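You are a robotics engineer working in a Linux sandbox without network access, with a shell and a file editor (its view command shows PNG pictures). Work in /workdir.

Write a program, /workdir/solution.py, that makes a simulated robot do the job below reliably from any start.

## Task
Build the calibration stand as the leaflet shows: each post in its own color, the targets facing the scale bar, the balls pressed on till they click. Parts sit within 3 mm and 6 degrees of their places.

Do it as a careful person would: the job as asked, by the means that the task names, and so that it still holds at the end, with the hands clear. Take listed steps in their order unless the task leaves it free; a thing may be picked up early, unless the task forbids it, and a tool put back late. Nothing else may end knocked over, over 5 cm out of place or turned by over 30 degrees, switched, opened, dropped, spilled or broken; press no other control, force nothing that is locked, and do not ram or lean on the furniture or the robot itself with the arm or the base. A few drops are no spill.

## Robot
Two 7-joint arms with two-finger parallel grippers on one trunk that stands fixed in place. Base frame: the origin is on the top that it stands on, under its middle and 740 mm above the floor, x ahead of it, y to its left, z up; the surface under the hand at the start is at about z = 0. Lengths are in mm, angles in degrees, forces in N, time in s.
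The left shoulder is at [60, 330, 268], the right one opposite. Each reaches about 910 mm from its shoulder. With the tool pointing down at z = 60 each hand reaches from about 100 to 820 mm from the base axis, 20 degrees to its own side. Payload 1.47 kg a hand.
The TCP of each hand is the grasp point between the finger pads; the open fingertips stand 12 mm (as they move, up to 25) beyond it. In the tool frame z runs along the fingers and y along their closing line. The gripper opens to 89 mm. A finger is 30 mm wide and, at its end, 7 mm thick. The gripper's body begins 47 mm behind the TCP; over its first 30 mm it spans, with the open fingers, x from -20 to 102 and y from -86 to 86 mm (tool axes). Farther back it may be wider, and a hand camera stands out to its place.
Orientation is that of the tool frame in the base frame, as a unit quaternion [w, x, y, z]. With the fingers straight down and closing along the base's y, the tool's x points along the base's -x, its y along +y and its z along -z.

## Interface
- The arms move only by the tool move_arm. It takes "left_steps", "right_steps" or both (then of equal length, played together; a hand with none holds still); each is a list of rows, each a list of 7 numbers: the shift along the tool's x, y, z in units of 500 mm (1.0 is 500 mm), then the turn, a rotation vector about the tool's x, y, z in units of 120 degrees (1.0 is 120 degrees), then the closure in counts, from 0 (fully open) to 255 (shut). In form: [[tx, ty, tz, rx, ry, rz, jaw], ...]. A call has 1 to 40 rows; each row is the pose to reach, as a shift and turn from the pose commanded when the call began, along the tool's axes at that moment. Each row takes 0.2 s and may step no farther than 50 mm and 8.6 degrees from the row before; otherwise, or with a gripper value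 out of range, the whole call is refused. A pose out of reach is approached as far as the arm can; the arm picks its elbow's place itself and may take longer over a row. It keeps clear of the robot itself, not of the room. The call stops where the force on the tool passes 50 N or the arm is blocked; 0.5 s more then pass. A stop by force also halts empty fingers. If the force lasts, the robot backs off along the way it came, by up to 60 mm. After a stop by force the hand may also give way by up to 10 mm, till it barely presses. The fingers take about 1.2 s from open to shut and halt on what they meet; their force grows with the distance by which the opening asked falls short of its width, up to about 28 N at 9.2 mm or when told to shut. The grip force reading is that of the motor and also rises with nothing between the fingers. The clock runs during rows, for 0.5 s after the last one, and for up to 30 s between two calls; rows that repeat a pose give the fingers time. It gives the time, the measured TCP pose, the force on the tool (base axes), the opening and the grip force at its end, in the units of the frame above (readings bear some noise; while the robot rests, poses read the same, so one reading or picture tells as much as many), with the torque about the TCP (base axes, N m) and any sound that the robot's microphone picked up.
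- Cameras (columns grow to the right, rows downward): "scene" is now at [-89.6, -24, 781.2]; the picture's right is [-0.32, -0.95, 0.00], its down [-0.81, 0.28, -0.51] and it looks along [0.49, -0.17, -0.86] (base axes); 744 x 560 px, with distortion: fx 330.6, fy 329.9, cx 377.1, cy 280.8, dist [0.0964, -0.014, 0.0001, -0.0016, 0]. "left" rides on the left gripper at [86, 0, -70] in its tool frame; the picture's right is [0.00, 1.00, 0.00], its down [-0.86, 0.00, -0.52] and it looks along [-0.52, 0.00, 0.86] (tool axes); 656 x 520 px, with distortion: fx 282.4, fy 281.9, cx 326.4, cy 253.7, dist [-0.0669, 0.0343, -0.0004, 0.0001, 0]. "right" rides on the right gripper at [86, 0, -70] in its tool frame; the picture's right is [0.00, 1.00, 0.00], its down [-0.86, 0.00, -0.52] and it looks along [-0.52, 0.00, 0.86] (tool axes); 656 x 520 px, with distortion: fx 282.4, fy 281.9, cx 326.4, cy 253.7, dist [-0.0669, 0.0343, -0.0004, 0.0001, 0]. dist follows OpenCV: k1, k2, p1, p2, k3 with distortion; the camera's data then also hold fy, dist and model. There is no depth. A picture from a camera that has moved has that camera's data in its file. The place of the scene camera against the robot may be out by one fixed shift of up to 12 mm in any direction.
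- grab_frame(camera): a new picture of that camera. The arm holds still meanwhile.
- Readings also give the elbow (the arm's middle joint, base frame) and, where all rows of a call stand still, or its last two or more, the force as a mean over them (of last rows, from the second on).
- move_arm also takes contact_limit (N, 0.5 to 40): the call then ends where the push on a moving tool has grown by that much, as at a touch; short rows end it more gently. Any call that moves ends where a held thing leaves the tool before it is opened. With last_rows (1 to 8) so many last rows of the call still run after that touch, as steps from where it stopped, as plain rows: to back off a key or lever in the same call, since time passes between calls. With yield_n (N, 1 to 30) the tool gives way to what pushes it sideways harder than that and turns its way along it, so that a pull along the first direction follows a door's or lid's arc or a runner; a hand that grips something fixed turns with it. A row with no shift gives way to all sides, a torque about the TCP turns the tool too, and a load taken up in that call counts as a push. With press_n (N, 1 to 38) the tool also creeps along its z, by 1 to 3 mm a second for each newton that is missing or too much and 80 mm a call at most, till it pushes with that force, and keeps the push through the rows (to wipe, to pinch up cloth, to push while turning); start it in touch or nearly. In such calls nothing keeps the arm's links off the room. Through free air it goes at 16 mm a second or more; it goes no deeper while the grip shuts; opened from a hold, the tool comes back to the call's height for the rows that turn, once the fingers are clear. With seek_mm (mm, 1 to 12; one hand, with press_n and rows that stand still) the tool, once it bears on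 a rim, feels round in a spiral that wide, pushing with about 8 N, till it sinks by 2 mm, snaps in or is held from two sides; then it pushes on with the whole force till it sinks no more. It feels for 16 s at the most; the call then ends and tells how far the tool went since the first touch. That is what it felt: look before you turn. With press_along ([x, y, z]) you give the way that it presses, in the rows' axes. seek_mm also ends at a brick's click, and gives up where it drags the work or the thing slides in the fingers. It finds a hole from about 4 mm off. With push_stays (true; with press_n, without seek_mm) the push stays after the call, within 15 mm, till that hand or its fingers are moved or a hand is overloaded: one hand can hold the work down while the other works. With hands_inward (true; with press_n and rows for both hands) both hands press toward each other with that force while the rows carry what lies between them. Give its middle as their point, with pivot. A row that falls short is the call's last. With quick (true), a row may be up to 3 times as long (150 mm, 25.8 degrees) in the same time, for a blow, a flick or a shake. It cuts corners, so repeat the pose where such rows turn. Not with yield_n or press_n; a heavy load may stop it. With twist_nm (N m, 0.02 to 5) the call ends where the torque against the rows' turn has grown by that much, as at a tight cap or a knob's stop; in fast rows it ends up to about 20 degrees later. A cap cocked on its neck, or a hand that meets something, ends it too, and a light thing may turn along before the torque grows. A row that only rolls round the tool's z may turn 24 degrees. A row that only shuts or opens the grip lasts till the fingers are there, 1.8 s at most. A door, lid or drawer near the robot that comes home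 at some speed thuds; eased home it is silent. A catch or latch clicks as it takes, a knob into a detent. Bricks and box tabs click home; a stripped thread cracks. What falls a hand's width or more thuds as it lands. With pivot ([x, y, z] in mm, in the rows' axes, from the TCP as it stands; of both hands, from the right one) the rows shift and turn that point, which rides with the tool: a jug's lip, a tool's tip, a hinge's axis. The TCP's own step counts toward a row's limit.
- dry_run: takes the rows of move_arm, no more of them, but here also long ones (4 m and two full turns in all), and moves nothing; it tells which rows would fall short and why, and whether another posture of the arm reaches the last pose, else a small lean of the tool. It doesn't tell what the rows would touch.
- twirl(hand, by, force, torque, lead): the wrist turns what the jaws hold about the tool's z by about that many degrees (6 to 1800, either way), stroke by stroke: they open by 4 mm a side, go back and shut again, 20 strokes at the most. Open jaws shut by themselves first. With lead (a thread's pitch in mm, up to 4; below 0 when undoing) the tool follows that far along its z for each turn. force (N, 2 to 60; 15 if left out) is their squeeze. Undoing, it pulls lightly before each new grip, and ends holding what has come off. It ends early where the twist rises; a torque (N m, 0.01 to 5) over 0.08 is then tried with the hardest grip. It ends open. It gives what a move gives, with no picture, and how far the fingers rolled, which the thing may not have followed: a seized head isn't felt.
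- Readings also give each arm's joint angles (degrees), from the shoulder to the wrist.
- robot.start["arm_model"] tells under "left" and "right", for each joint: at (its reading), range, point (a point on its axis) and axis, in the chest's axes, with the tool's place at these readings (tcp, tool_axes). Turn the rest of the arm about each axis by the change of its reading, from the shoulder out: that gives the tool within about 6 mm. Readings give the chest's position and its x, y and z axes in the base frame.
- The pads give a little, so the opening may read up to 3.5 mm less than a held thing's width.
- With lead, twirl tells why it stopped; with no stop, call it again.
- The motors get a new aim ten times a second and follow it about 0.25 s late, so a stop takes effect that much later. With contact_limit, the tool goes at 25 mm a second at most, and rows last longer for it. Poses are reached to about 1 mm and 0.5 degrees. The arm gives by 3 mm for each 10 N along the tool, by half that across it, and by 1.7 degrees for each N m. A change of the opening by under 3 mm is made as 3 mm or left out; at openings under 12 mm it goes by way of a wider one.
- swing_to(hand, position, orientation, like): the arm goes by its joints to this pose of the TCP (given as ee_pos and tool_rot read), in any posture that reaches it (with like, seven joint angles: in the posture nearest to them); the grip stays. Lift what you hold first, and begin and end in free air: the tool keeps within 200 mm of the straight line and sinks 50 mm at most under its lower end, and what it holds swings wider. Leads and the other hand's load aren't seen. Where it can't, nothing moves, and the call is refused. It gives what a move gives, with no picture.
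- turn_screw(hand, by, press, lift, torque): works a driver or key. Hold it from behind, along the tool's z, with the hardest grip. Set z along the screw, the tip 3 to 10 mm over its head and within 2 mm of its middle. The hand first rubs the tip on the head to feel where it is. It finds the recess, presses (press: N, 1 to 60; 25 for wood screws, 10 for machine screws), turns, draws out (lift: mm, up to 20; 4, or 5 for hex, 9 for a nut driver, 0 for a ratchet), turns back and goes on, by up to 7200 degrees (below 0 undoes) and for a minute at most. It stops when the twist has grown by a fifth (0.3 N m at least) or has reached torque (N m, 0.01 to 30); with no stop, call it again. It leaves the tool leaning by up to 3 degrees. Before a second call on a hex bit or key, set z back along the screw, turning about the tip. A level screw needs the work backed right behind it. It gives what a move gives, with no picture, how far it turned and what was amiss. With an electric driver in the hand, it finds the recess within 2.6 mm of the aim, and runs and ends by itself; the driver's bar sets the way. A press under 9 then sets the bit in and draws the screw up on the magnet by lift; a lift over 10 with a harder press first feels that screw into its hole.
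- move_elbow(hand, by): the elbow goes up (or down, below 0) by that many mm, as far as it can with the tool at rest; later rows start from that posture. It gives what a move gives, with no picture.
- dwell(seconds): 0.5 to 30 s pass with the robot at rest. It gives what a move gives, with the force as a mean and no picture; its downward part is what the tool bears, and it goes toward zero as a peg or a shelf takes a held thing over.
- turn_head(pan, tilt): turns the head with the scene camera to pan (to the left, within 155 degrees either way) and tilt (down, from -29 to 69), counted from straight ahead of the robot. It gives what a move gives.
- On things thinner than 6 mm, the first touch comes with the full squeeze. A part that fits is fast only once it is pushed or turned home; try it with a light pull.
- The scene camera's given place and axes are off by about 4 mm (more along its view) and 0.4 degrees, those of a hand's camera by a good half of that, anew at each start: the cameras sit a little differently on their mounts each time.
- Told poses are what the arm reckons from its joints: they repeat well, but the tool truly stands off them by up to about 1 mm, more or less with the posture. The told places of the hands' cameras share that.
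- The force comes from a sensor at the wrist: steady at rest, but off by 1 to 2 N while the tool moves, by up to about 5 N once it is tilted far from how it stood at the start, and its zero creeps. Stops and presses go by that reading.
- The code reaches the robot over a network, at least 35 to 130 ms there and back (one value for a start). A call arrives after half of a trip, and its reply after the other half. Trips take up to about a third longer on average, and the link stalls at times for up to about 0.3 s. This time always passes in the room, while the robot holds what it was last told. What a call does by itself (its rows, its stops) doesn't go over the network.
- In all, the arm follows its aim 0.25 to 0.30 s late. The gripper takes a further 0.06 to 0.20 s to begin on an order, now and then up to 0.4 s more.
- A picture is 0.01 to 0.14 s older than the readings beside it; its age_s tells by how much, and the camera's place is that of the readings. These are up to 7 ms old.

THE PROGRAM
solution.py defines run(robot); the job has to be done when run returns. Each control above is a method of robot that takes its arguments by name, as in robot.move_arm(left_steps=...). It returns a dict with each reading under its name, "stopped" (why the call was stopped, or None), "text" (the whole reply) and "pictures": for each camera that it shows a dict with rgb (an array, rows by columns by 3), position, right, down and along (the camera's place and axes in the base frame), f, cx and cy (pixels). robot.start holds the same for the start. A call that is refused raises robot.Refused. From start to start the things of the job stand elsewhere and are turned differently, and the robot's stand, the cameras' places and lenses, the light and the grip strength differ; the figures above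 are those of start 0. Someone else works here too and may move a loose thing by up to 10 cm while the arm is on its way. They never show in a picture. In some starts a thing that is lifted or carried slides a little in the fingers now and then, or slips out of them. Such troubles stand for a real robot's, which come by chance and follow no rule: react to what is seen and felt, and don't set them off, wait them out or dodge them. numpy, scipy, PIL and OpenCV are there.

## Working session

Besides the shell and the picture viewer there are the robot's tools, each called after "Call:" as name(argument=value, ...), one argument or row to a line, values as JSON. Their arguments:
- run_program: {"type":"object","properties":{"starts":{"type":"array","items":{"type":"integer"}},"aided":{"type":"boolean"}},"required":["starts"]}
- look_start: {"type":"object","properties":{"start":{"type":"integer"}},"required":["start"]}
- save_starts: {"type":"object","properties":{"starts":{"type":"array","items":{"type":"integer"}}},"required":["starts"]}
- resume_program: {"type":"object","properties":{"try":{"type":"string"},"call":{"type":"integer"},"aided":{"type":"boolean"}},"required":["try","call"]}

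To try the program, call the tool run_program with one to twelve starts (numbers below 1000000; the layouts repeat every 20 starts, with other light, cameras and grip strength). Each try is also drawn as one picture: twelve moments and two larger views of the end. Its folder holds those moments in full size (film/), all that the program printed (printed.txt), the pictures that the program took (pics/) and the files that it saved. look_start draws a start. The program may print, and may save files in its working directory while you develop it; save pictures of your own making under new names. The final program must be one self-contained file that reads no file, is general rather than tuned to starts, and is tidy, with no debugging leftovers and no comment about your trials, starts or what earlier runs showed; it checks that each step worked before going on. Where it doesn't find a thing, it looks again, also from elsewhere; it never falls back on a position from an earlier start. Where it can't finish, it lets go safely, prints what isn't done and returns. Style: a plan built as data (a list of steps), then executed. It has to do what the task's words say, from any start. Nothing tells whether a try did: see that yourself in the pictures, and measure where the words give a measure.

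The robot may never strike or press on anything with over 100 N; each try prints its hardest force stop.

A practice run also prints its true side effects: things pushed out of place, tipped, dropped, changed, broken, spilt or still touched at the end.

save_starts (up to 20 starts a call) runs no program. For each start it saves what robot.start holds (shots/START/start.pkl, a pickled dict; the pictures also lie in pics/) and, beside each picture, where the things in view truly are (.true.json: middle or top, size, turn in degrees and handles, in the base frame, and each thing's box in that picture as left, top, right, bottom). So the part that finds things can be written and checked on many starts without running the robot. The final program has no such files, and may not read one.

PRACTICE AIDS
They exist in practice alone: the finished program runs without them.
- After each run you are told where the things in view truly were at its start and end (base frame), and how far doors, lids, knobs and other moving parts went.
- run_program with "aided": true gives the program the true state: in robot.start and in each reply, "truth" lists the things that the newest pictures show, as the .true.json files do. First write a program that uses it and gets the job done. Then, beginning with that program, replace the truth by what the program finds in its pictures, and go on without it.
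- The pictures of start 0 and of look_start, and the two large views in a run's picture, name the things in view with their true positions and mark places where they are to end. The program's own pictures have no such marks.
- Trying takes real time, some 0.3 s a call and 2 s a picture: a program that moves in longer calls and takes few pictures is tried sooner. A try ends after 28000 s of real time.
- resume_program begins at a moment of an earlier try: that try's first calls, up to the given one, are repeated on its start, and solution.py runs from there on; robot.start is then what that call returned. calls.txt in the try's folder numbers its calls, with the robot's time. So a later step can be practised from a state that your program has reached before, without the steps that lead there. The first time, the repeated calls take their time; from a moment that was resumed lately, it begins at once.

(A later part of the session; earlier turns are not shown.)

Call:
run_program(
  starts=[116,117,118,119,120,121,122,123,124,125,126,127],
)

```text
start 116: the program ran to its end; ended at 584 s after 339 calls; force stops 0; side effects: none; picture: runs/027_start116/film.png
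truly, at the start (base frame, mm): blue post middle [380.0, 315.0, 64.0], turned -90.0 degrees; red post middle [380.0, 255.0, 49.0], turned -90.0 degrees; yellow post middle [380.0, 195.0, 79.0], turned -90.0 degrees; checkered target middle [310.0, 295.0, 43.0], turned -90.0 degrees; checkered target middle [310.0, 215.0, 43.0], turned -90.0 degrees; scale bar middle [336.0, -404.0, 6.0], turned -76.0 degrees; white ball middle [291.0, -256.0, 24.0], turned -149.0 degrees; white ball middle [481.0, -303.0, 24.0], turned -30.0 degrees; white ball middle [298.0, -181.0, 24.0], turned 133.0 degrees; calibration plate middle [325.0, 0.0, 20.0], turned -90.0 degrees; leaflet middle [622.0, 2.0, 133.0], turned -87.0 degrees
truly, at the end (base frame, mm): blue post middle [360.0, -85.0, 73.0], turned -44.0 degrees; red post middle [360.0, 85.0, 58.0], turned -109.0 degrees; yellow post middle [365.0, 0.0, 88.0], turned -60.0 degrees; checkered target middle [317.0, 48.0, 52.0], turned -90.0 degrees; checkered target middle [317.0, -48.0, 52.0], turned -90.0 degrees; scale bar middle [277.0, 0.0, 24.0], turned -90.0 degrees; white ball middle [360.0, -85.0, 142.0], turned -139.0 degrees; white ball middle [365.0, 0.0, 172.0], turned 80.0 degrees; white ball middle [360.0, 85.0, 112.0], turned 149.0 degrees
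The stand is built and checked.

start 117: the program ran to its end; ended at 634 s after 348 calls; force stops 0; side effects: none; picture: runs/027_start117/film.png
truly, at the start (base frame, mm): blue post middle [280.0, 315.0, 64.0], turned -90.0 degrees; red post middle [280.0, 255.0, 49.0], turned -90.0 degrees; yellow post middle [280.0, 195.0, 79.0], turned -90.0 degrees; checkered target middle [210.0, 295.0, 43.0], turned -90.0 degrees; checkered target middle [210.0, 215.0, 43.0], turned -90.0 degrees; scale bar middle [222.0, -299.0, 6.0], turned -79.0 degrees; white ball middle [63.0, -151.0, 24.0], turned -17.0 degrees; white ball middle [93.0, -219.0, 24.0], turned 109.0 degrees; white ball middle [300.0, -186.0, 33.0], turned 75.0 degrees; leaflet middle [556.0, -10.0, 133.0], turned -71.0 degrees; calibration plate middle [225.0, 0.0, 20.0], turned -90.0 degrees; camera lens middle [590.0, 580.0, 40.0], turned -90.0 degrees
truly, at the end (base frame, mm): blue post middle [260.0, -85.0, 73.0], turned -74.0 degrees; red post middle [260.0, 85.0, 58.0], turned -134.0 degrees; yellow post middle [265.0, 0.0, 88.0], turned -91.0 degrees; checkered target middle [215.0, 48.0, 52.0], turned -90.0 degrees; checkered target middle [217.0, -48.0, 52.0], turned -90.0 degrees; scale bar middle [177.0, 0.0, 24.0], turned 90.0 degrees; white ball middle [260.0, -85.0, 142.0], turned -118.0 degrees; white ball middle [265.0, 0.0, 172.0], turned 71.0 degrees; white ball middle [260.0, 85.0, 112.0], turned 100.0 degrees
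The stand is built and checked.

start 118: the program ran to its end; ended at 643 s after 336 calls; force stops 0; side effects: none; picture: runs/027_start118/film.png
truly, at the start (base frame, mm): blue post middle [380.0, 165.0, 64.0], turned -90.0 degrees; red post middle [380.0, 105.0, 49.0], turned -90.0 degrees; yellow post middle [380.0, 45.0, 79.0], turned -90.0 degrees; checkered target middle [310.0, 145.0, 43.0], turned -90.0 degrees; checkered target middle [310.0, 65.0, 43.0], turned -90.0 degrees; scale bar middle [308.0, -397.0, 6.0], turned -69.0 degrees; white ball middle [234.0, -326.0, 24.0], turned -175.0 degrees; white ball middle [464.0, -213.0, 24.0], turned -3.0 degrees; leaflet middle [649.0, -126.0, 133.0], turned -86.0 degrees; calibration plate middle [325.0, -150.0, 20.0], turned -90.0 degrees
truly, at the end (base frame, mm): blue post middle [360.0, -235.0, 73.0], turned 46.0 degrees; red post middle [360.0, -65.0, 58.0], turned -121.0 degrees; yellow post middle [365.0, -150.0, 88.0], turned -150.0 degrees; checkered target middle [317.0, -102.0, 52.0], turned -90.0 degrees; checkered target middle [317.0, -198.0, 52.0], turned -90.0 degrees; scale bar middle [277.0, -150.0, 24.0], turned 90.0 degrees; white ball middle [360.0, -235.0, 142.0], turned -173.0 degrees; white ball middle [365.0, -150.0, 172.0], turned 51.0 degrees; white ball middle [360.0, -65.0, 112.0], turned 0.0 degrees
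The stand is built and checked.

start 119: the program ran to its end; ended at 631 s after 349 calls; force stops 0; side effects: none; picture: runs/027_start119/film.png
truly, at the start (base frame, mm): blue post middle [330.0, 415.0, 64.0], turned -90.0 degrees; red post middle [330.0, 355.0, 49.0], turned -90.0 degrees; yellow post middle [330.0, 295.0, 79.0], turned -90.0 degrees; checkered target middle [260.0, 395.0, 43.0], turned -90.0 degrees; checkered target middle [260.0, 315.0, 43.0], turned -90.0 degrees; scale bar middle [120.0, -171.0, 6.0], turned 54.0 degrees; white ball middle [126.0, 9.0, 24.0], turned -31.0 degrees; white ball middle [222.0, -206.0, 24.0], turned -99.0 degrees; white ball middle [289.0, -318.0, 24.0], turned 68.0 degrees; leaflet middle [524.0, 28.0, 133.0], turned -78.0 degrees; calibration plate middle [275.0, 100.0, 20.0], turned -90.0 degrees; camera lens middle [640.0, 680.0, 40.0], turned -90.0 degrees
truly, at the end (base frame, mm): blue post middle [310.0, 15.0, 73.0], turned -120.0 degrees; red post middle [310.0, 185.0, 58.0], turned -149.0 degrees; yellow post middle [315.0, 100.0, 88.0], turned -90.0 degrees; checkered target middle [267.0, 148.0, 52.0], turned -90.0 degrees; checkered target middle [267.0, 52.0, 52.0], turned -90.0 degrees; scale bar middle [227.0, 100.0, 24.0], turned -90.0 degrees; white ball middle [310.0, 185.0, 112.0], turned 175.0 degrees; white ball middle [310.0, 15.0, 142.0], turned -78.0 degrees; white ball middle [315.0, 100.0, 172.0], turned 173.0 degrees
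The stand is built and checked.

start 120: the program ran to its end; ended at 638 s after 353 calls; force stops 0; side effects: none; picture: runs/027_start120/film.png
truly, at the start (base frame, mm): blue post middle [380.0, 165.0, 64.0], turned -90.0 degrees; red post middle [380.0, 105.0, 49.0], turned -90.0 degrees; yellow post middle [380.0, 45.0, 79.0], turned -90.0 degrees; checkered target middle [310.0, 145.0, 43.0], turned -90.0 degrees; checkered target middle [310.0, 65.0, 43.0], turned -90.0 degrees; scale bar middle [329.0, -564.0, 6.0], turned 11.0 degrees; white ball middle [468.0, -217.0, 24.0], turned 122.0 degrees; white ball middle [231.0, -416.0, 24.0], turned -72.0 degrees; white ball middle [200.0, -216.0, 24.0], turned 55.0 degrees; calibration plate middle [325.0, -150.0, 20.0], turned -90.0 degrees; leaflet middle [639.0, -266.0, 133.0], turned -83.0 degrees
truly, at the end (base frame, mm): blue post middle [360.0, -235.0, 73.0], turned 88.0 degrees; red post middle [360.0, -65.0, 58.0], turned 124.0 degrees; yellow post middle [365.0, -150.0, 88.0], turned -49.0 degrees; checkered target middle [317.0, -102.0, 52.0], turned -90.0 degrees; checkered target middle [317.0, -198.0, 52.0], turned -91.0 degrees; scale bar middle [277.0, -150.0, 24.0], turned 90.0 degrees; white ball middle [365.0, -150.0, 172.0], turned -133.0 degrees; white ball middle [360.0, -235.0, 142.0], turned -158.0 degrees; white ball middle [360.0, -65.0, 112.0], turned -93.0 degrees
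Going back over it: the ball is not where it was.
The stand is built and checked.

start 121: the program ran to its end; ended at 597 s after 332 calls; force stops 0; side effects: none; picture: runs/027_start121/film.png
truly, at the start (base frame, mm): blue post middle [380.0, 265.0, 64.0], turned -90.0 degrees; red post middle [380.0, 205.0, 49.0], turned -90.0 degrees; yellow post middle [380.0, 145.0, 79.0], turned -90.0 degrees; checkered target middle [310.0, 245.0, 43.0], turned -90.0 degrees; checkered target middle [310.0, 165.0, 43.0], turned -90.0 degrees; scale bar middle [172.0, -332.0, 6.0], turned 89.0 degrees; white ball middle [464.0, -218.0, 24.0], turned 63.0 degrees; white ball middle [209.0, -9.0, 24.0], turned -58.0 degrees; white ball middle [429.0, -349.0, 24.0], turned -64.0 degrees; calibration plate middle [325.0, -50.0, 20.0], turned -90.0 degrees; leaflet middle [652.0, -46.0, 133.0], turned -87.0 degrees
truly, at the end (base frame, mm): blue post middle [360.0, -135.0, 73.0], turned 116.0 degrees; red post middle [360.0, 35.0, 58.0], turned 166.0 degrees; yellow post middle [365.0, -50.0, 88.0], turned 179.0 degrees; checkered target middle [317.0, -2.0, 52.0], turned -90.0 degrees; checkered target middle [317.0, -98.0, 52.0], turned -90.0 degrees; scale bar middle [277.0, -50.0, 24.0], turned -90.0 degrees; white ball middle [360.0, -135.0, 142.0], turned 46.0 degrees; white ball middle [360.0, 35.0, 112.0], turned -19.0 degrees; white ball middle [365.0, -50.0, 172.0], turned -123.0 degrees
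The stand is built and checked.

start 122: the program ran to its end; ended at 637 s after 352 calls; force stops 0; side effects: none; picture: runs/027_start122/film.png
truly, at the start (base frame, mm): blue post middle [330.0, 215.0, 64.0], turned -90.0 degrees; red post middle [330.0, 155.0, 49.0], turned -90.0 degrees; yellow post middle [330.0, 95.0, 79.0], turned -90.0 degrees; checkered target middle [260.0, 195.0, 43.0], turned -90.0 degrees; checkered target middle [260.0, 115.0, 43.0], turned -90.0 degrees; scale bar middle [415.0, -171.0, 6.0], turned 94.0 degrees; white ball middle [403.0, -77.0, 24.0], turned -45.0 degrees; white ball middle [311.0, -420.0, 33.0], turned -93.0 degrees; white ball middle [239.0, -438.0, 24.0], turned -92.0 degrees; leaflet middle [621.0, -152.0, 133.0], turned -79.0 degrees; calibration plate middle [275.0, -100.0, 20.0], turned -90.0 degrees
truly, at the end (base frame, mm): blue post middle [310.0, -185.0, 73.0], turned 136.0 degrees; red post middle [310.0, -15.0, 58.0], turned 29.0 degrees; yellow post middle [315.0, -100.0, 88.0], turned -150.0 degrees; checkered target middle [267.0, -52.0, 52.0], turned -90.0 degrees; checkered target middle [267.0, -148.0, 52.0], turned -90.0 degrees; scale bar middle [227.0, -100.0, 24.0], turned 90.0 degrees; white ball middle [310.0, -15.0, 112.0], turned -159.0 degrees; white ball middle [310.0, -185.0, 142.0], turned -94.0 degrees; white ball middle [315.0, -100.0, 172.0], turned -141.0 degrees
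The stand is built and checked.

start 123: the program ran to its end; ended at 623 s after 346 calls; force stops 0; side effects: none; picture: runs/027_start123/film.png
truly, at the start (base frame, mm): blue post middle [380.0, 165.0, 64.0], turned -90.0 degrees; red post middle [380.0, 105.0, 49.0], turned -90.0 degrees; yellow post middle [380.0, 45.0, 79.0], turned -90.0 degrees; checkered target middle [310.0, 145.0, 43.0], turned -90.0 degrees; checkered target middle [310.0, 65.0, 43.0], turned -90.0 degrees; scale bar middle [172.0, -520.0, 6.0], turned 14.0 degrees; white ball middle [241.0, -389.0, 24.0], turned 16.0 degrees; white ball middle [167.0, -386.0, 24.0], turned 106.0 degrees; white ball middle [394.0, -459.0, 33.0], turned 88.0 degrees; leaflet middle [591.0, -199.0, 133.0], turned -85.0 degrees; calibration plate middle [325.0, -150.0, 20.0], turned -90.0 degrees
truly, at the end (base frame, mm): blue post middle [360.0, -235.0, 73.0], turned -112.0 degrees; red post middle [360.0, -65.0, 58.0], turned -30.0 degrees; yellow post middle [365.0, -150.0, 88.0], turned 0.0 degrees; checkered target middle [317.0, -102.0, 52.0], turned -91.0 degrees; checkered target middle [317.0, -198.0, 52.0], turned -90.0 degrees; scale bar middle [277.0, -150.0, 24.0], turned 90.0 degrees; white ball middle [360.0, -65.0, 112.0], turned -139.0 degrees; white ball middle [365.0, -150.0, 172.0], turned 22.0 degrees; white ball middle [360.0, -235.0, 142.0], turned 56.0 degrees
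The stand is built and checked.

start 124: the program ran to its end; ended at 717 s after 384 calls; force stops 0; side effects: none; picture: runs/027_start124/film.png
truly, at the start (base frame, mm): blue post middle [380.0, 415.0, 64.0], turned -90.0 degrees; red post middle [380.0, 355.0, 49.0], turned -90.0 degrees; yellow post middle [380.0, 295.0, 79.0], turned -90.0 degrees; checkered target middle [310.0, 395.0, 43.0], turned -90.0 degrees; checkered target middle [310.0, 315.0, 43.0], turned -90.0 degrees; scale bar middle [183.0, -52.0, 6.0], turned 3.0 degrees; white ball middle [251.0, -77.0, 17.0], turned -70.0 degrees; white ball middle [359.0, -262.0, 24.0], turned -174.0 degrees; white ball middle [249.0, -116.0, 24.0], turned -57.0 degrees; leaflet middle [554.0, -22.0, 133.0], turned -100.0 degrees; calibration plate middle [325.0, 100.0, 20.0], turned -90.0 degrees; camera lens middle [690.0, 680.0, 40.0], turned -90.0 degrees
truly, at the end (base frame, mm): blue post middle [360.0, 15.0, 73.0], turned 106.0 degrees; red post middle [360.0, 185.0, 58.0], turned -32.0 degrees; yellow post middle [365.0, 100.0, 88.0], turned 135.0 degrees; checkered target middle [317.0, 148.0, 52.0], turned -91.0 degrees; checkered target middle [317.0, 52.0, 52.0], turned -90.0 degrees; scale bar middle [277.0, 100.0, 24.0], turned 90.0 degrees; white ball middle [365.0, 100.0, 172.0], turned -16.0 degrees; white ball middle [360.0, 15.0, 142.0], turned -64.0 degrees; white ball middle [360.0, 185.0, 112.0], turned 34.0 degrees
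Going back over it: the blue post is not where it was.
The stand is built and checked.

start 125: the program ran to its end; ended at 661 s after 373 calls; force stops 0; side effects: none; picture: runs/027_start125/film.png
truly, at the start (base frame, mm): blue post middle [380.0, 265.0, 64.0], turned -90.0 degrees; red post middle [380.0, 205.0, 49.0], turned -90.0 degrees; yellow post middle [380.0, 145.0, 79.0], turned -90.0 degrees; checkered target middle [310.0, 245.0, 43.0], turned -90.0 degrees; checkered target middle [310.0, 165.0, 43.0], turned -90.0 degrees; scale bar middle [110.0, -151.0, 6.0], turned -163.0 degrees; white ball middle [244.0, -272.0, 24.0], turned -113.0 degrees; white ball middle [470.0, -28.0, 24.0], turned 125.0 degrees; white ball middle [316.0, -224.0, 24.0], turned -170.0 degrees; calibration plate middle [325.0, -50.0, 20.0], turned -90.0 degrees; leaflet middle [655.0, 42.0, 133.0], turned -78.0 degrees
truly, at the end (base frame, mm): blue post middle [360.0, -135.0, 73.0], turned 167.0 degrees; red post middle [360.0, 35.0, 58.0], turned 163.0 degrees; yellow post middle [365.0, -50.0, 88.0], turned -160.0 degrees; checkered target middle [317.0, -2.0, 52.0], turned -91.0 degrees; checkered target middle [317.0, -98.0, 52.0], turned -90.0 degrees; scale bar middle [277.0, -50.0, 24.0], turned 90.0 degrees; white ball middle [365.0, -50.0, 172.0], turned 177.0 degrees; white ball middle [360.0, 35.0, 112.0], turned -65.0 degrees; white ball middle [360.0, -135.0, 142.0], turned -124.0 degrees
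Going back over it: the yellow post slipped out of the fingers.
Going back over it: the yellow post slipped out of the fingers.
Going back over it: the blue post is not where it was.
The stand is built and checked.

start 126: the program ran to its end; ended at 635 s after 374 calls; force stops 0; side effects: none; picture: runs/027_start126/film.png
truly, at the start (base frame, mm): blue post middle [380.0, 315.0, 64.0], turned -90.0 degrees; red post middle [380.0, 255.0, 49.0], turned -90.0 degrees; yellow post middle [380.0, 195.0, 79.0], turned -90.0 degrees; checkered target middle [310.0, 295.0, 43.0], turned -90.0 degrees; checkered target middle [310.0, 215.0, 43.0], turned -90.0 degrees; scale bar middle [418.0, -392.0, 6.0], turned -94.0 degrees; white ball middle [451.0, -155.0, 24.0], turned 115.0 degrees; white ball middle [470.0, 24.0, 24.0], turned -82.0 degrees; white ball middle [283.0, -218.0, 24.0], turned 161.0 degrees; calibration plate middle [325.0, 0.0, 20.0], turned -90.0 degrees; leaflet middle [637.0, -17.0, 133.0], turned -83.0 degrees
truly, at the end (base frame, mm): blue post middle [360.0, -85.0, 73.0], turned -91.0 degrees; red post middle [360.0, 85.0, 58.0], turned -14.0 degrees; yellow post middle [365.0, 0.0, 88.0], turned -126.0 degrees; checkered target middle [317.0, 48.0, 52.0], turned -91.0 degrees; checkered target middle [317.0, -48.0, 52.0], turned -90.0 degrees; scale bar middle [277.0, 0.0, 24.0], turned 90.0 degrees; white ball middle [360.0, -85.0, 142.0], turned -7.0 degrees; white ball middle [360.0, 85.0, 112.0], turned -94.0 degrees; white ball middle [365.0, 0.0, 172.0], turned 166.0 degrees
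Going back over it: the scale bar has shifted in the fingers.
The stand is built and checked.

start 127: the program ran to its end; ended at 829 s after 472 calls; force stops 0; side effects: none; picture: runs/027_start127/film.png
truly, at the start (base frame, mm): blue post middle [380.0, 415.0, 64.0], turned -90.0 degrees; red post middle [380.0, 355.0, 49.0], turned -90.0 degrees; yellow post middle [380.0, 295.0, 79.0], turned -90.0 degrees; checkered target middle [310.0, 395.0, 43.0], turned -90.0 degrees; checkered target middle [310.0, 315.0, 43.0], turned -90.0 degrees; scale bar middle [252.0, -196.0, 6.0], turned 42.0 degrees; white ball middle [477.0, -91.0, 24.0], turned -162.0 degrees; white ball middle [475.0, -247.0, 24.0], turned 76.0 degrees; white ball middle [347.0, -315.0, 24.0], turned 134.0 degrees; calibration plate middle [325.0, 100.0, 20.0], turned -90.0 degrees; leaflet middle [648.0, 150.0, 133.0], turned -85.0 degrees
truly, at the end (base frame, mm): blue post middle [360.0, 15.0, 73.0], turned 90.0 degrees; red post middle [360.0, 185.0, 58.0], turned -180.0 degrees; yellow post middle [365.0, 100.0, 88.0], turned 105.0 degrees; checkered target middle [317.0, 148.0, 52.0], turned -91.0 degrees; checkered target middle [317.0, 52.0, 52.0], turned -90.0 degrees; scale bar middle [277.0, 100.0, 24.0], turned 90.0 degrees; white ball middle [360.0, 185.0, 112.0], turned -56.0 degrees; white ball middle [360.0, 15.0, 142.0], turned 169.0 degrees; white ball middle [365.0, 100.0, 172.0], turned -103.0 degrees
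Going back over it: the target doesn't seem to sit right.
Going back over it: the target has shifted in the fingers.
Going back over it: the target slipped out of the fingers.
Going back over it: the target faces another way.
The stand is built and checked.
```

View /workdir/runs/027_start127/film.png

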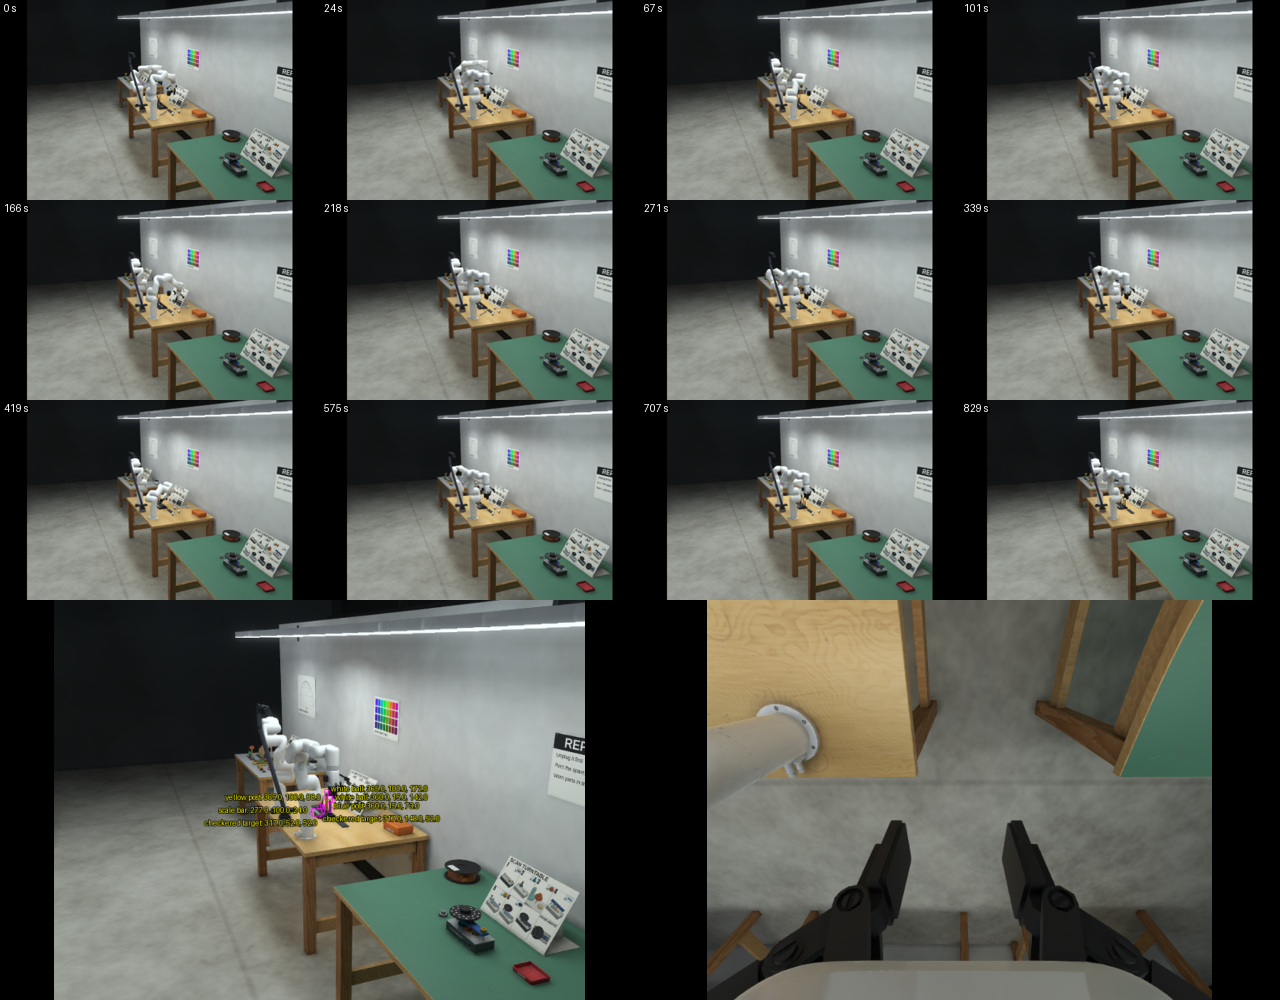

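View /workdir/runs/027_start125/film.png

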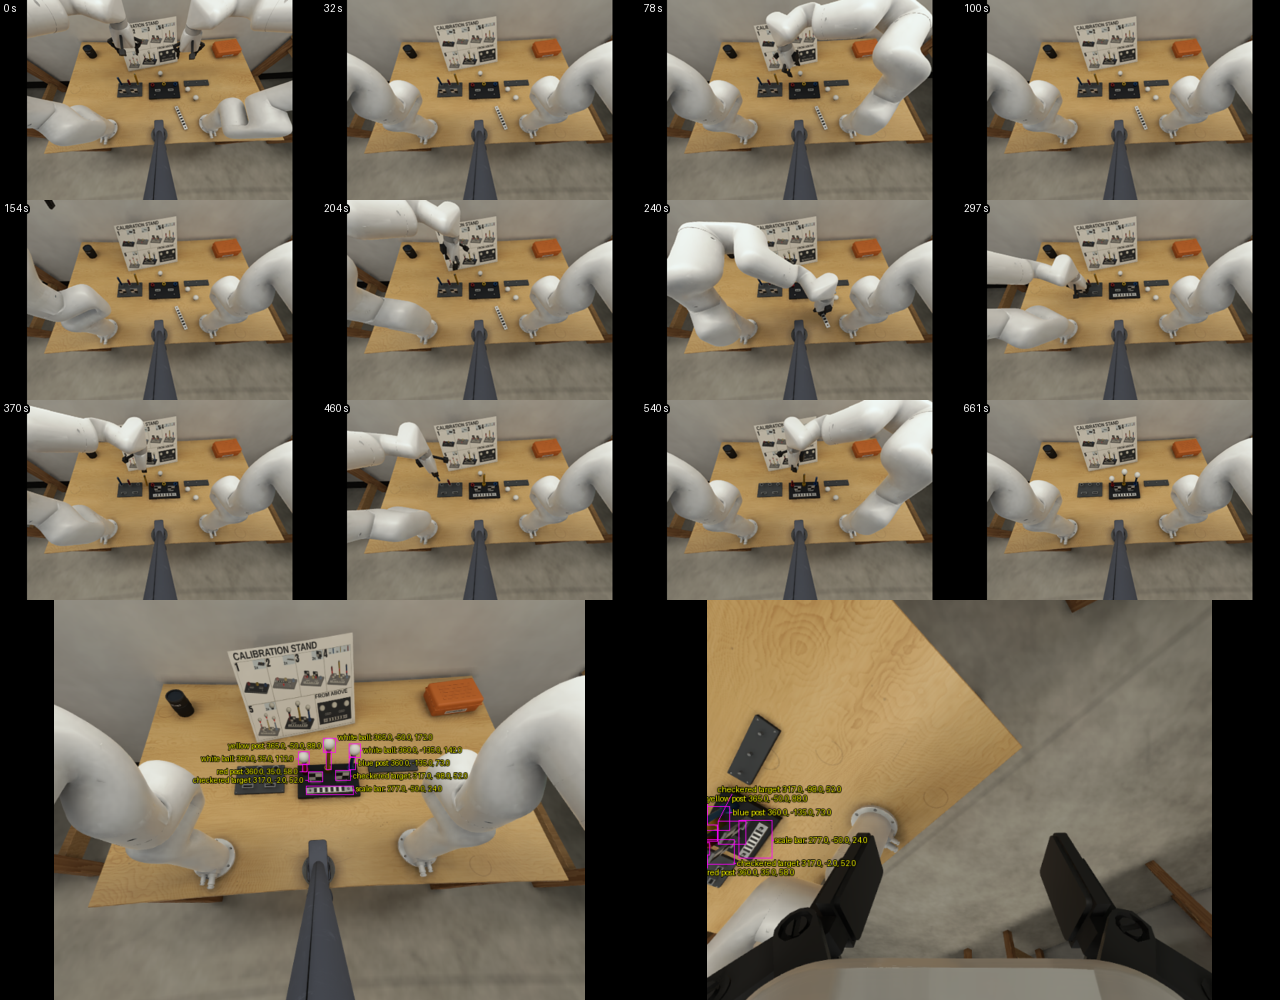

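```bash
cd /workdir && cmp solution.py runs/027_start127/solution.py && echo same; cp solution.py /tmp/final_027.py; ls runs/027_start127 runs/027_start127/film; ls runs/027_start127/pics | tail -6; head -5 runs/027_start127/calls.txt; grep -c . runs/027_start127/calls.txt
```

```text
same
runs/027_start127:
calls.txt
film
film.png
pics
printed.txt
solution.py

runs/027_start127/film:
00_0s.png
01_24s.png
02_67s.png
03_101s.png
04_166s.png
05_218s.png
06_271s.png
07_339s.png
08_419s.png
09_575s.png
10_707s.png
11_829s.png
509_left.json
509_left.png
512_left.json
512_left.png
515_left.json
515_left.png
1 1.9 s move_arm
2 6.4 s move_arm
3 8.5 s swing_to
4 10.4 s swing_to
5 11.5 s dwell
472
```

```bash
cd /workdir && python3 - <<'E'
import glob,cv2,numpy as np
ims=[]
for s in range(116,128):
    fs=sorted(f for f in glob.glob(f'runs/027_start{s}/pics/*.png') if 'scene' not in f)
    im=cv2.imread(fs[-3]); h,w=im.shape[:2]
    c=im[max(0,h//2-170):h//2+90,w//2-160:w//2+160]; c=cv2.resize(c,(400,325),interpolation=cv2.INTER_CUBIC)
    cv2.putText(c,str(s),(5,20),0,0.7,(255,255,255),2); ims.append(c)
cv2.imwrite('v/ends027.png',np.vstack([np.hstack(ims[i:i+4]) for i in (0,4,8)]))
E
```

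```text
(no output)
```

View /workdir/v/ends027.png

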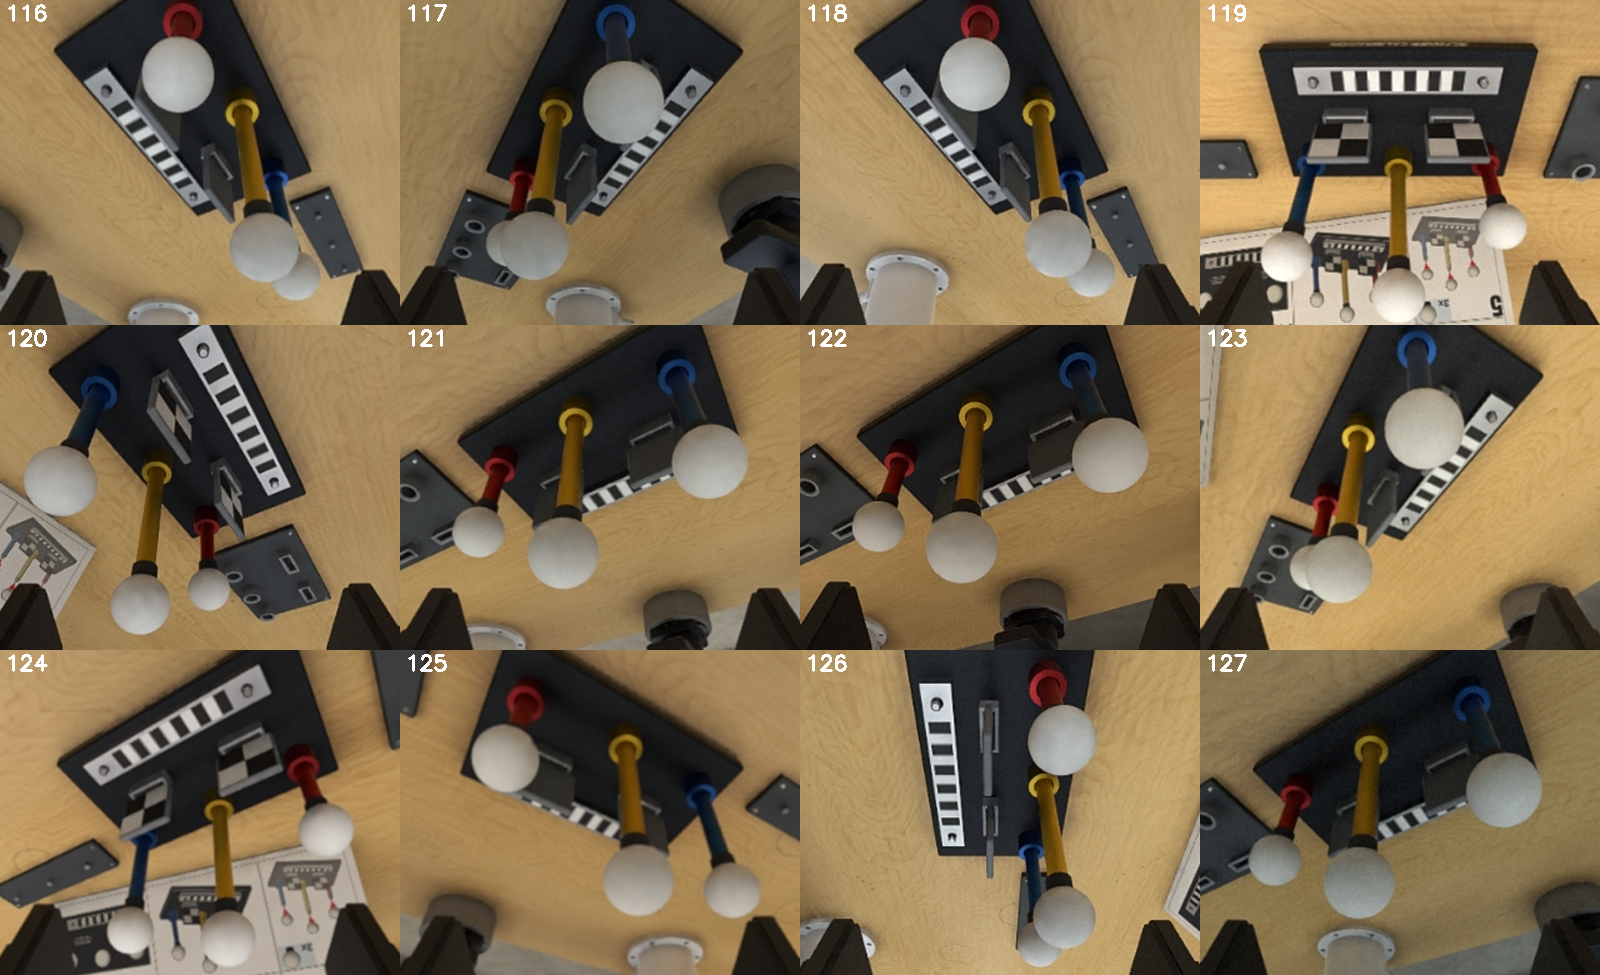

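Call:
run_program(
  starts=[128,129,130,131,132,133,134,135,136,137,138,139],
)

```text
start 128: the program ran to its end; ended at 611 s after 351 calls; force stops 0; side effects: none; picture: runs/028_start128/film.png
truly, at the start (base frame, mm): blue post middle [380.0, 365.0, 64.0], turned -90.0 degrees; red post middle [380.0, 305.0, 49.0], turned -90.0 degrees; yellow post middle [380.0, 245.0, 79.0], turned -90.0 degrees; checkered target middle [310.0, 345.0, 43.0], turned -90.0 degrees; checkered target middle [310.0, 265.0, 43.0], turned -90.0 degrees; scale bar middle [119.0, -170.0, 6.0], turned -90.0 degrees; white ball middle [216.0, -305.0, 24.0], turned -75.0 degrees; white ball middle [268.0, -148.0, 24.0], turned 150.0 degrees; white ball middle [495.0, 22.0, 24.0], turned -179.0 degrees; leaflet middle [672.0, 74.0, 133.0], turned -97.0 degrees; calibration plate middle [325.0, 50.0, 20.0], turned -90.0 degrees
truly, at the end (base frame, mm): blue post middle [360.0, -35.0, 73.0], turned -165.0 degrees; red post middle [360.0, 135.0, 58.0], turned -120.0 degrees; yellow post middle [365.0, 50.0, 88.0], turned -20.0 degrees; checkered target middle [317.0, 98.0, 52.0], turned -90.0 degrees; checkered target middle [317.0, 2.0, 52.0], turned -90.0 degrees; scale bar middle [277.0, 50.0, 24.0], turned 90.0 degrees; white ball middle [365.0, 50.0, 172.0], turned -21.0 degrees; white ball middle [360.0, -35.0, 142.0], turned 122.0 degrees; white ball middle [360.0, 135.0, 112.0], turned 40.0 degrees
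Going back over it: the target slipped out of the fingers.
The stand is built and checked.

start 129: the program ran to its end; ended at 784 s after 409 calls; force stops 0; side effects: none; picture: runs/028_start129/film.png
truly, at the start (base frame, mm): blue post middle [280.0, 365.0, 64.0], turned -90.0 degrees; red post middle [280.0, 305.0, 49.0], turned -90.0 degrees; yellow post middle [280.0, 245.0, 79.0], turned -90.0 degrees; checkered target middle [210.0, 345.0, 43.0], turned -90.0 degrees; checkered target middle [210.0, 265.0, 43.0], turned -90.0 degrees; scale bar middle [94.0, -158.0, 6.0], turned -80.0 degrees; white ball middle [411.0, -301.0, 24.0], turned 178.0 degrees; white ball middle [186.0, -109.0, 24.0], turned -58.0 degrees; white ball middle [358.0, -58.0, 24.0], turned -168.0 degrees; leaflet middle [564.0, -21.0, 133.0], turned -92.0 degrees; calibration plate middle [225.0, 50.0, 20.0], turned -90.0 degrees; camera lens middle [590.0, 630.0, 40.0], turned -90.0 degrees
truly, at the end (base frame, mm): blue post middle [260.0, -35.0, 73.0], turned 14.0 degrees; red post middle [260.0, 135.0, 58.0], turned -44.0 degrees; yellow post middle [265.0, 50.0, 88.0], turned -90.0 degrees; checkered target middle [219.0, 2.0, 52.0], turned -90.0 degrees; checkered target middle [217.0, 98.0, 52.0], turned -90.0 degrees; scale bar middle [177.0, 50.0, 24.0], turned 90.0 degrees; white ball middle [265.0, 50.0, 172.0], turned -147.0 degrees; white ball middle [260.0, -35.0, 142.0], turned -24.0 degrees; white ball middle [260.0, 135.0, 112.0], turned -13.0 degrees
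Going back over it: the fingers met something above the scale bar.
Going back over it: the target doesn't seem to sit right.
Going back over it: the target faces another way.
Going back over it: the ball is not where it was.
The stand is built and checked.

start 130: the program ran to its end; ended at 581 s after 326 calls; force stops 0; side effects: none; picture: runs/028_start130/film.png
truly, at the start (base frame, mm): blue post middle [330.0, 315.0, 64.0], turned -90.0 degrees; red post middle [330.0, 255.0, 49.0], turned -90.0 degrees; yellow post middle [330.0, 195.0, 79.0], turned -90.0 degrees; checkered target middle [260.0, 295.0, 43.0], turned -90.0 degrees; checkered target middle [260.0, 215.0, 43.0], turned -90.0 degrees; scale bar middle [113.0, -221.0, 6.0], turned -158.0 degrees; white ball middle [442.0, 40.0, 24.0], turned 176.0 degrees; white ball middle [414.0, -171.0, 24.0], turned -1.0 degrees; white ball middle [243.0, -186.0, 24.0], turned 74.0 degrees; leaflet middle [586.0, -53.0, 133.0], turned -90.0 degrees; calibration plate middle [275.0, 0.0, 20.0], turned -90.0 degrees
truly, at the end (base frame, mm): blue post middle [310.0, -85.0, 73.0], turned -90.0 degrees; red post middle [310.0, 85.0, 58.0], turned -77.0 degrees; yellow post middle [315.0, 0.0, 88.0], turned 163.0 degrees; checkered target middle [267.0, 48.0, 52.0], turned -90.0 degrees; checkered target middle [267.0, -48.0, 52.0], turned -90.0 degrees; scale bar middle [227.0, 0.0, 24.0], turned 90.0 degrees; white ball middle [310.0, 85.0, 112.0], turned -7.0 degrees; white ball middle [315.0, 0.0, 172.0], turned 51.0 degrees; white ball middle [310.0, -85.0, 142.0], turned 107.0 degrees
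The stand is built and checked.

start 131: the program ran to its end; ended at 601 s after 347 calls; force stops 0; side effects: none; picture: runs/028_start131/film.png
truly, at the start (base frame, mm): blue post middle [330.0, 315.0, 64.0], turned -90.0 degrees; red post middle [330.0, 255.0, 49.0], turned -90.0 degrees; yellow post middle [330.0, 195.0, 79.0], turned -90.0 degrees; checkered target middle [260.0, 295.0, 43.0], turned -90.0 degrees; checkered target middle [260.0, 215.0, 43.0], turned -90.0 degrees; scale bar middle [125.0, -201.0, 6.0], turned -22.0 degrees; white ball middle [324.0, -335.0, 33.0], turned -19.0 degrees; white ball middle [244.0, -328.0, 24.0], turned -150.0 degrees; white ball middle [393.0, -92.0, 24.0], turned -162.0 degrees; leaflet middle [558.0, 53.0, 133.0], turned -83.0 degrees; calibration plate middle [275.0, 0.0, 20.0], turned -90.0 degrees
truly, at the end (base frame, mm): blue post middle [310.0, -85.0, 73.0], turned -119.0 degrees; red post middle [310.0, 85.0, 58.0], turned -179.0 degrees; yellow post middle [315.0, 0.0, 88.0], turned 0.0 degrees; checkered target middle [267.0, 48.0, 52.0], turned -90.0 degrees; checkered target middle [267.0, -48.0, 52.0], turned -90.0 degrees; scale bar middle [227.0, 0.0, 24.0], turned 90.0 degrees; white ball middle [310.0, -85.0, 142.0], turned -13.0 degrees; white ball middle [315.0, 0.0, 172.0], turned 163.0 degrees; white ball middle [310.0, 85.0, 112.0], turned 65.0 degrees
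Going back over it: the blue post is not where it was.
The stand is built and checked.

start 132: the program ran to its end; ended at 645 s after 355 calls; force stops 0; side effects: none; picture: runs/028_start132/film.png
truly, at the start (base frame, mm): blue post middle [280.0, 415.0, 64.0], turned -90.0 degrees; red post middle [280.0, 355.0, 49.0], turned -90.0 degrees; yellow post middle [280.0, 295.0, 79.0], turned -90.0 degrees; checkered target middle [210.0, 395.0, 43.0], turned -90.0 degrees; checkered target middle [210.0, 315.0, 43.0], turned -90.0 degrees; scale bar middle [355.0, 80.0, 6.0], turned 109.0 degrees; white ball middle [368.0, -116.0, 24.0], turned 27.0 degrees; white ball middle [97.0, 22.0, 24.0], turned 20.0 degrees; white ball middle [128.0, -169.0, 24.0], turned 30.0 degrees; leaflet middle [542.0, 102.0, 133.0], turned -94.0 degrees; calibration plate middle [225.0, 100.0, 20.0], turned -90.0 degrees; camera lens middle [590.0, 680.0, 40.0], turned -90.0 degrees
truly, at the end (base frame, mm): blue post middle [260.0, 15.0, 73.0], turned 177.0 degrees; red post middle [260.0, 185.0, 58.0], turned -90.0 degrees; yellow post middle [265.0, 100.0, 88.0], turned -105.0 degrees; checkered target middle [217.0, 52.0, 52.0], turned -89.0 degrees; checkered target middle [217.0, 148.0, 52.0], turned -90.0 degrees; scale bar middle [177.0, 100.0, 24.0], turned 90.0 degrees; white ball middle [265.0, 100.0, 172.0], turned -116.0 degrees; white ball middle [260.0, 15.0, 142.0], turned 56.0 degrees; white ball middle [260.0, 185.0, 112.0], turned 26.0 degrees
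Going back over it: the ball slipped out of the fingers.
The stand is built and checked.

start 133: the program ran to its end; ended at 626 s after 330 calls; force stops 0; side effects: none; picture: runs/028_start133/film.png
truly, at the start (base frame, mm): blue post middle [330.0, 415.0, 64.0], turned -90.0 degrees; red post middle [330.0, 355.0, 49.0], turned -90.0 degrees; yellow post middle [330.0, 295.0, 79.0], turned -90.0 degrees; checkered target middle [260.0, 395.0, 43.0], turned -90.0 degrees; checkered target middle [260.0, 315.0, 43.0], turned -90.0 degrees; scale bar middle [335.0, -313.0, 6.0], turned 173.0 degrees; white ball middle [423.0, 161.0, 24.0], turned 87.0 degrees; white ball middle [149.0, -74.0, 24.0], turned 8.0 degrees; white ball middle [215.0, -65.0, 24.0], turned -84.0 degrees; leaflet middle [588.0, -20.0, 133.0], turned -84.0 degrees; calibration plate middle [275.0, 100.0, 20.0], turned -90.0 degrees
truly, at the end (base frame, mm): blue post middle [310.0, 15.0, 73.0], turned 151.0 degrees; red post middle [310.0, 185.0, 58.0], turned -103.0 degrees; yellow post middle [315.0, 100.0, 88.0], turned 136.0 degrees; checkered target middle [267.0, 148.0, 52.0], turned -90.0 degrees; checkered target middle [267.0, 52.0, 52.0], turned -90.0 degrees; scale bar middle [227.0, 100.0, 24.0], turned -90.0 degrees; white ball middle [310.0, 185.0, 112.0], turned 59.0 degrees; white ball middle [315.0, 100.0, 172.0], turned 64.0 degrees; white ball middle [310.0, 15.0, 142.0], turned -84.0 degrees
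The stand is built and checked.

start 134: the program ran to its end; ended at 631 s after 345 calls; force stops 0; side effects: none; picture: runs/028_start134/film.png
truly, at the start (base frame, mm): blue post middle [380.0, 315.0, 64.0], turned -90.0 degrees; red post middle [380.0, 255.0, 49.0], turned -90.0 degrees; yellow post middle [380.0, 195.0, 79.0], turned -90.0 degrees; checkered target middle [310.0, 295.0, 43.0], turned -90.0 degrees; checkered target middle [310.0, 215.0, 43.0], turned -90.0 degrees; scale bar middle [321.0, -244.0, 6.0], turned -75.0 degrees; white ball middle [189.0, -301.0, 24.0], turned 29.0 degrees; white ball middle [293.0, -393.0, 24.0], turned 49.0 degrees; white ball middle [532.0, -303.0, 24.0], turned 59.0 degrees; leaflet middle [614.0, 26.0, 133.0], turned -106.0 degrees; calibration plate middle [325.0, 0.0, 20.0], turned -90.0 degrees
truly, at the end (base frame, mm): blue post middle [360.0, -85.0, 73.0], turned -90.0 degrees; red post middle [360.0, 85.0, 58.0], turned -177.0 degrees; yellow post middle [365.0, 0.0, 88.0], turned -150.0 degrees; checkered target middle [317.0, 48.0, 52.0], turned -91.0 degrees; checkered target middle [317.0, -48.0, 52.0], turned -90.0 degrees; scale bar middle [277.0, 0.0, 24.0], turned -90.0 degrees; white ball middle [365.0, 0.0, 172.0], turned 97.0 degrees; white ball middle [360.0, -85.0, 142.0], turned 126.0 degrees; white ball middle [360.0, 85.0, 112.0], turned 166.0 degrees
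The stand is built and checked.

start 135: the program ran to its end; ended at 651 s after 349 calls; force stops 0; side effects: none; picture: runs/028_start135/film.png
truly, at the start (base frame, mm): blue post middle [330.0, 265.0, 64.0], turned -90.0 degrees; red post middle [330.0, 205.0, 49.0], turned -90.0 degrees; yellow post middle [330.0, 145.0, 79.0], turned -90.0 degrees; checkered target middle [260.0, 245.0, 43.0], turned -90.0 degrees; checkered target middle [260.0, 165.0, 43.0], turned -90.0 degrees; scale bar middle [331.0, -470.0, 6.0], turned 26.0 degrees; white ball middle [423.0, -32.0, 24.0], turned 87.0 degrees; white ball middle [129.0, -187.0, 24.0], turned 110.0 degrees; white ball middle [396.0, -103.0, 24.0], turned 93.0 degrees; leaflet middle [594.0, -39.0, 133.0], turned -99.0 degrees; calibration plate middle [275.0, -50.0, 20.0], turned -90.0 degrees
truly, at the end (base frame, mm): blue post middle [310.0, -135.0, 73.0], turned -68.0 degrees; red post middle [310.0, 35.0, 58.0], turned -149.0 degrees; yellow post middle [315.0, -50.0, 88.0], turned -90.0 degrees; checkered target middle [267.0, -2.0, 52.0], turned -90.0 degrees; checkered target middle [267.0, -98.0, 52.0], turned -90.0 degrees; scale bar middle [227.0, -50.0, 24.0], turned 90.0 degrees; white ball middle [310.0, 35.0, 112.0], turned -24.0 degrees; white ball middle [315.0, -50.0, 172.0], turned 80.0 degrees; white ball middle [310.0, -135.0, 142.0], turned 119.0 degrees
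Going back over it: the red post is not where it was.
The stand is built and checked.

start 136: the program ran to its end; ended at 661 s after 378 calls; force stops 0; side effects: none; picture: runs/028_start136/film.png
truly, at the start (base frame, mm): blue post middle [380.0, 315.0, 64.0], turned -90.0 degrees; red post middle [380.0, 255.0, 49.0], turned -90.0 degrees; yellow post middle [380.0, 195.0, 79.0], turned -90.0 degrees; checkered target middle [310.0, 295.0, 43.0], turned -90.0 degrees; checkered target middle [310.0, 215.0, 43.0], turned -90.0 degrees; scale bar middle [336.0, -404.0, 6.0], turned -76.0 degrees; white ball middle [291.0, -256.0, 24.0], turned -149.0 degrees; white ball middle [481.0, -304.0, 24.0], turned -30.0 degrees; white ball middle [298.0, -181.0, 24.0], turned 133.0 degrees; calibration plate middle [325.0, 0.0, 20.0], turned -90.0 degrees; leaflet middle [622.0, 2.0, 133.0], turned -88.0 degrees
truly, at the end (base frame, mm): blue post middle [360.0, -85.0, 73.0], turned -119.0 degrees; red post middle [360.0, 85.0, 58.0], turned -75.0 degrees; yellow post middle [365.0, 0.0, 88.0], turned 111.0 degrees; checkered target middle [317.0, 48.0, 52.0], turned -90.0 degrees; checkered target middle [317.0, -48.0, 52.0], turned -91.0 degrees; scale bar middle [277.0, 0.0, 24.0], turned -90.0 degrees; white ball middle [360.0, -85.0, 142.0], turned -155.0 degrees; white ball middle [365.0, 0.0, 172.0], turned -29.0 degrees; white ball middle [360.0, 85.0, 112.0], turned 122.0 degrees
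Going back over it: the target slipped out of the fingers.
Going back over it: the ball is not where it was.
The stand is built and checked.

start 137: the program ran to its end; ended at 630 s after 356 calls; force stops 0; side effects: none; picture: runs/028_start137/film.png
truly, at the start (base frame, mm): blue post middle [280.0, 315.0, 64.0], turned -90.0 degrees; red post middle [280.0, 255.0, 49.0], turned -90.0 degrees; yellow post middle [280.0, 195.0, 79.0], turned -90.0 degrees; checkered target middle [210.0, 295.0, 43.0], turned -90.0 degrees; checkered target middle [210.0, 215.0, 43.0], turned -90.0 degrees; scale bar middle [222.0, -299.0, 6.0], turned -79.0 degrees; white ball middle [63.0, -151.0, 24.0], turned -17.0 degrees; white ball middle [93.0, -219.0, 24.0], turned 109.0 degrees; white ball middle [300.0, -186.0, 33.0], turned 74.0 degrees; leaflet middle [556.0, -11.0, 133.0], turned -71.0 degrees; calibration plate middle [225.0, 0.0, 20.0], turned -90.0 degrees
truly, at the end (base frame, mm): blue post middle [260.0, -85.0, 73.0], turned -134.0 degrees; red post middle [260.0, 85.0, 58.0], turned -121.0 degrees; yellow post middle [265.0, 0.0, 88.0], turned -110.0 degrees; checkered target middle [217.0, 48.0, 52.0], turned -90.0 degrees; checkered target middle [217.0, -48.0, 52.0], turned -90.0 degrees; scale bar middle [177.0, 0.0, 24.0], turned 90.0 degrees; white ball middle [260.0, -85.0, 142.0], turned 147.0 degrees; white ball middle [265.0, 0.0, 172.0], turned 71.0 degrees; white ball middle [260.0, 85.0, 112.0], turned 7.0 degrees
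The stand is built and checked.

start 138: the program ran to its end; ended at 809 s after 436 calls; force stops 0; side effects: none; picture: runs/028_start138/film.png
truly, at the start (base frame, mm): blue post middle [380.0, 165.0, 64.0], turned -90.0 degrees; red post middle [380.0, 105.0, 49.0], turned -90.0 degrees; yellow post middle [380.0, 45.0, 79.0], turned -90.0 degrees; checkered target middle [310.0, 145.0, 43.0], turned -90.0 degrees; checkered target middle [310.0, 65.0, 43.0], turned -90.0 degrees; scale bar middle [308.0, -397.0, 6.0], turned -69.0 degrees; white ball middle [234.0, -326.0, 24.0], turned -175.0 degrees; white ball middle [464.0, -213.0, 24.0], turned -3.0 degrees; calibration plate middle [325.0, -150.0, 20.0], turned -90.0 degrees; leaflet middle [649.0, -126.0, 133.0], turned -86.0 degrees
truly, at the end (base frame, mm): blue post middle [360.0, -235.0, 73.0], turned -137.0 degrees; red post middle [360.0, -65.0, 58.0], turned 147.0 degrees; yellow post middle [365.0, -150.0, 88.0], turned -57.0 degrees; checkered target middle [317.0, -102.0, 52.0], turned -91.0 degrees; checkered target middle [317.0, -198.0, 52.0], turned -90.0 degrees; scale bar middle [277.0, -150.0, 24.0], turned 90.0 degrees; white ball middle [365.0, -150.0, 172.0], turned -122.0 degrees; white ball middle [360.0, -235.0, 142.0], turned 111.0 degrees; white ball middle [360.0, -65.0, 112.0], turned -139.0 degrees
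Going back over it: the scale bar slipped out of the fingers.
Going back over it: the ball slipped out of the fingers.
Going back over it: the ball on the yellow post has not clicked.
The stand is built and checked.

start 139: the program ran to its end; ended at 617 s after 329 calls; force stops 0; side effects: none; picture: runs/028_start139/film.png
truly, at the start (base frame, mm): blue post middle [330.0, 415.0, 64.0], turned -90.0 degrees; red post middle [330.0, 355.0, 49.0], turned -90.0 degrees; yellow post middle [330.0, 295.0, 79.0], turned -90.0 degrees; checkered target middle [260.0, 395.0, 43.0], turned -90.0 degrees; checkered target middle [260.0, 315.0, 43.0], turned -90.0 degrees; scale bar middle [120.0, -171.0, 6.0], turned 54.0 degrees; white ball middle [126.0, 9.0, 24.0], turned -31.0 degrees; white ball middle [222.0, -206.0, 24.0], turned -99.0 degrees; white ball middle [289.0, -318.0, 24.0], turned 68.0 degrees; leaflet middle [524.0, 28.0, 133.0], turned -78.0 degrees; calibration plate middle [275.0, 100.0, 20.0], turned -90.0 degrees; camera lens middle [640.0, 680.0, 40.0], turned -90.0 degrees
truly, at the end (base frame, mm): blue post middle [310.0, 15.0, 73.0], turned -164.0 degrees; red post middle [310.0, 185.0, 58.0], turned -105.0 degrees; yellow post middle [315.0, 100.0, 88.0], turned 167.0 degrees; checkered target middle [267.0, 148.0, 52.0], turned -90.0 degrees; checkered target middle [267.0, 52.0, 52.0], turned -90.0 degrees; scale bar middle [227.0, 100.0, 24.0], turned -90.0 degrees; white ball middle [310.0, 185.0, 112.0], turned 165.0 degrees; white ball middle [310.0, 15.0, 142.0], turned 67.0 degrees; white ball middle [315.0, 100.0, 172.0], turned 125.0 degrees
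The stand is built and checked.
```

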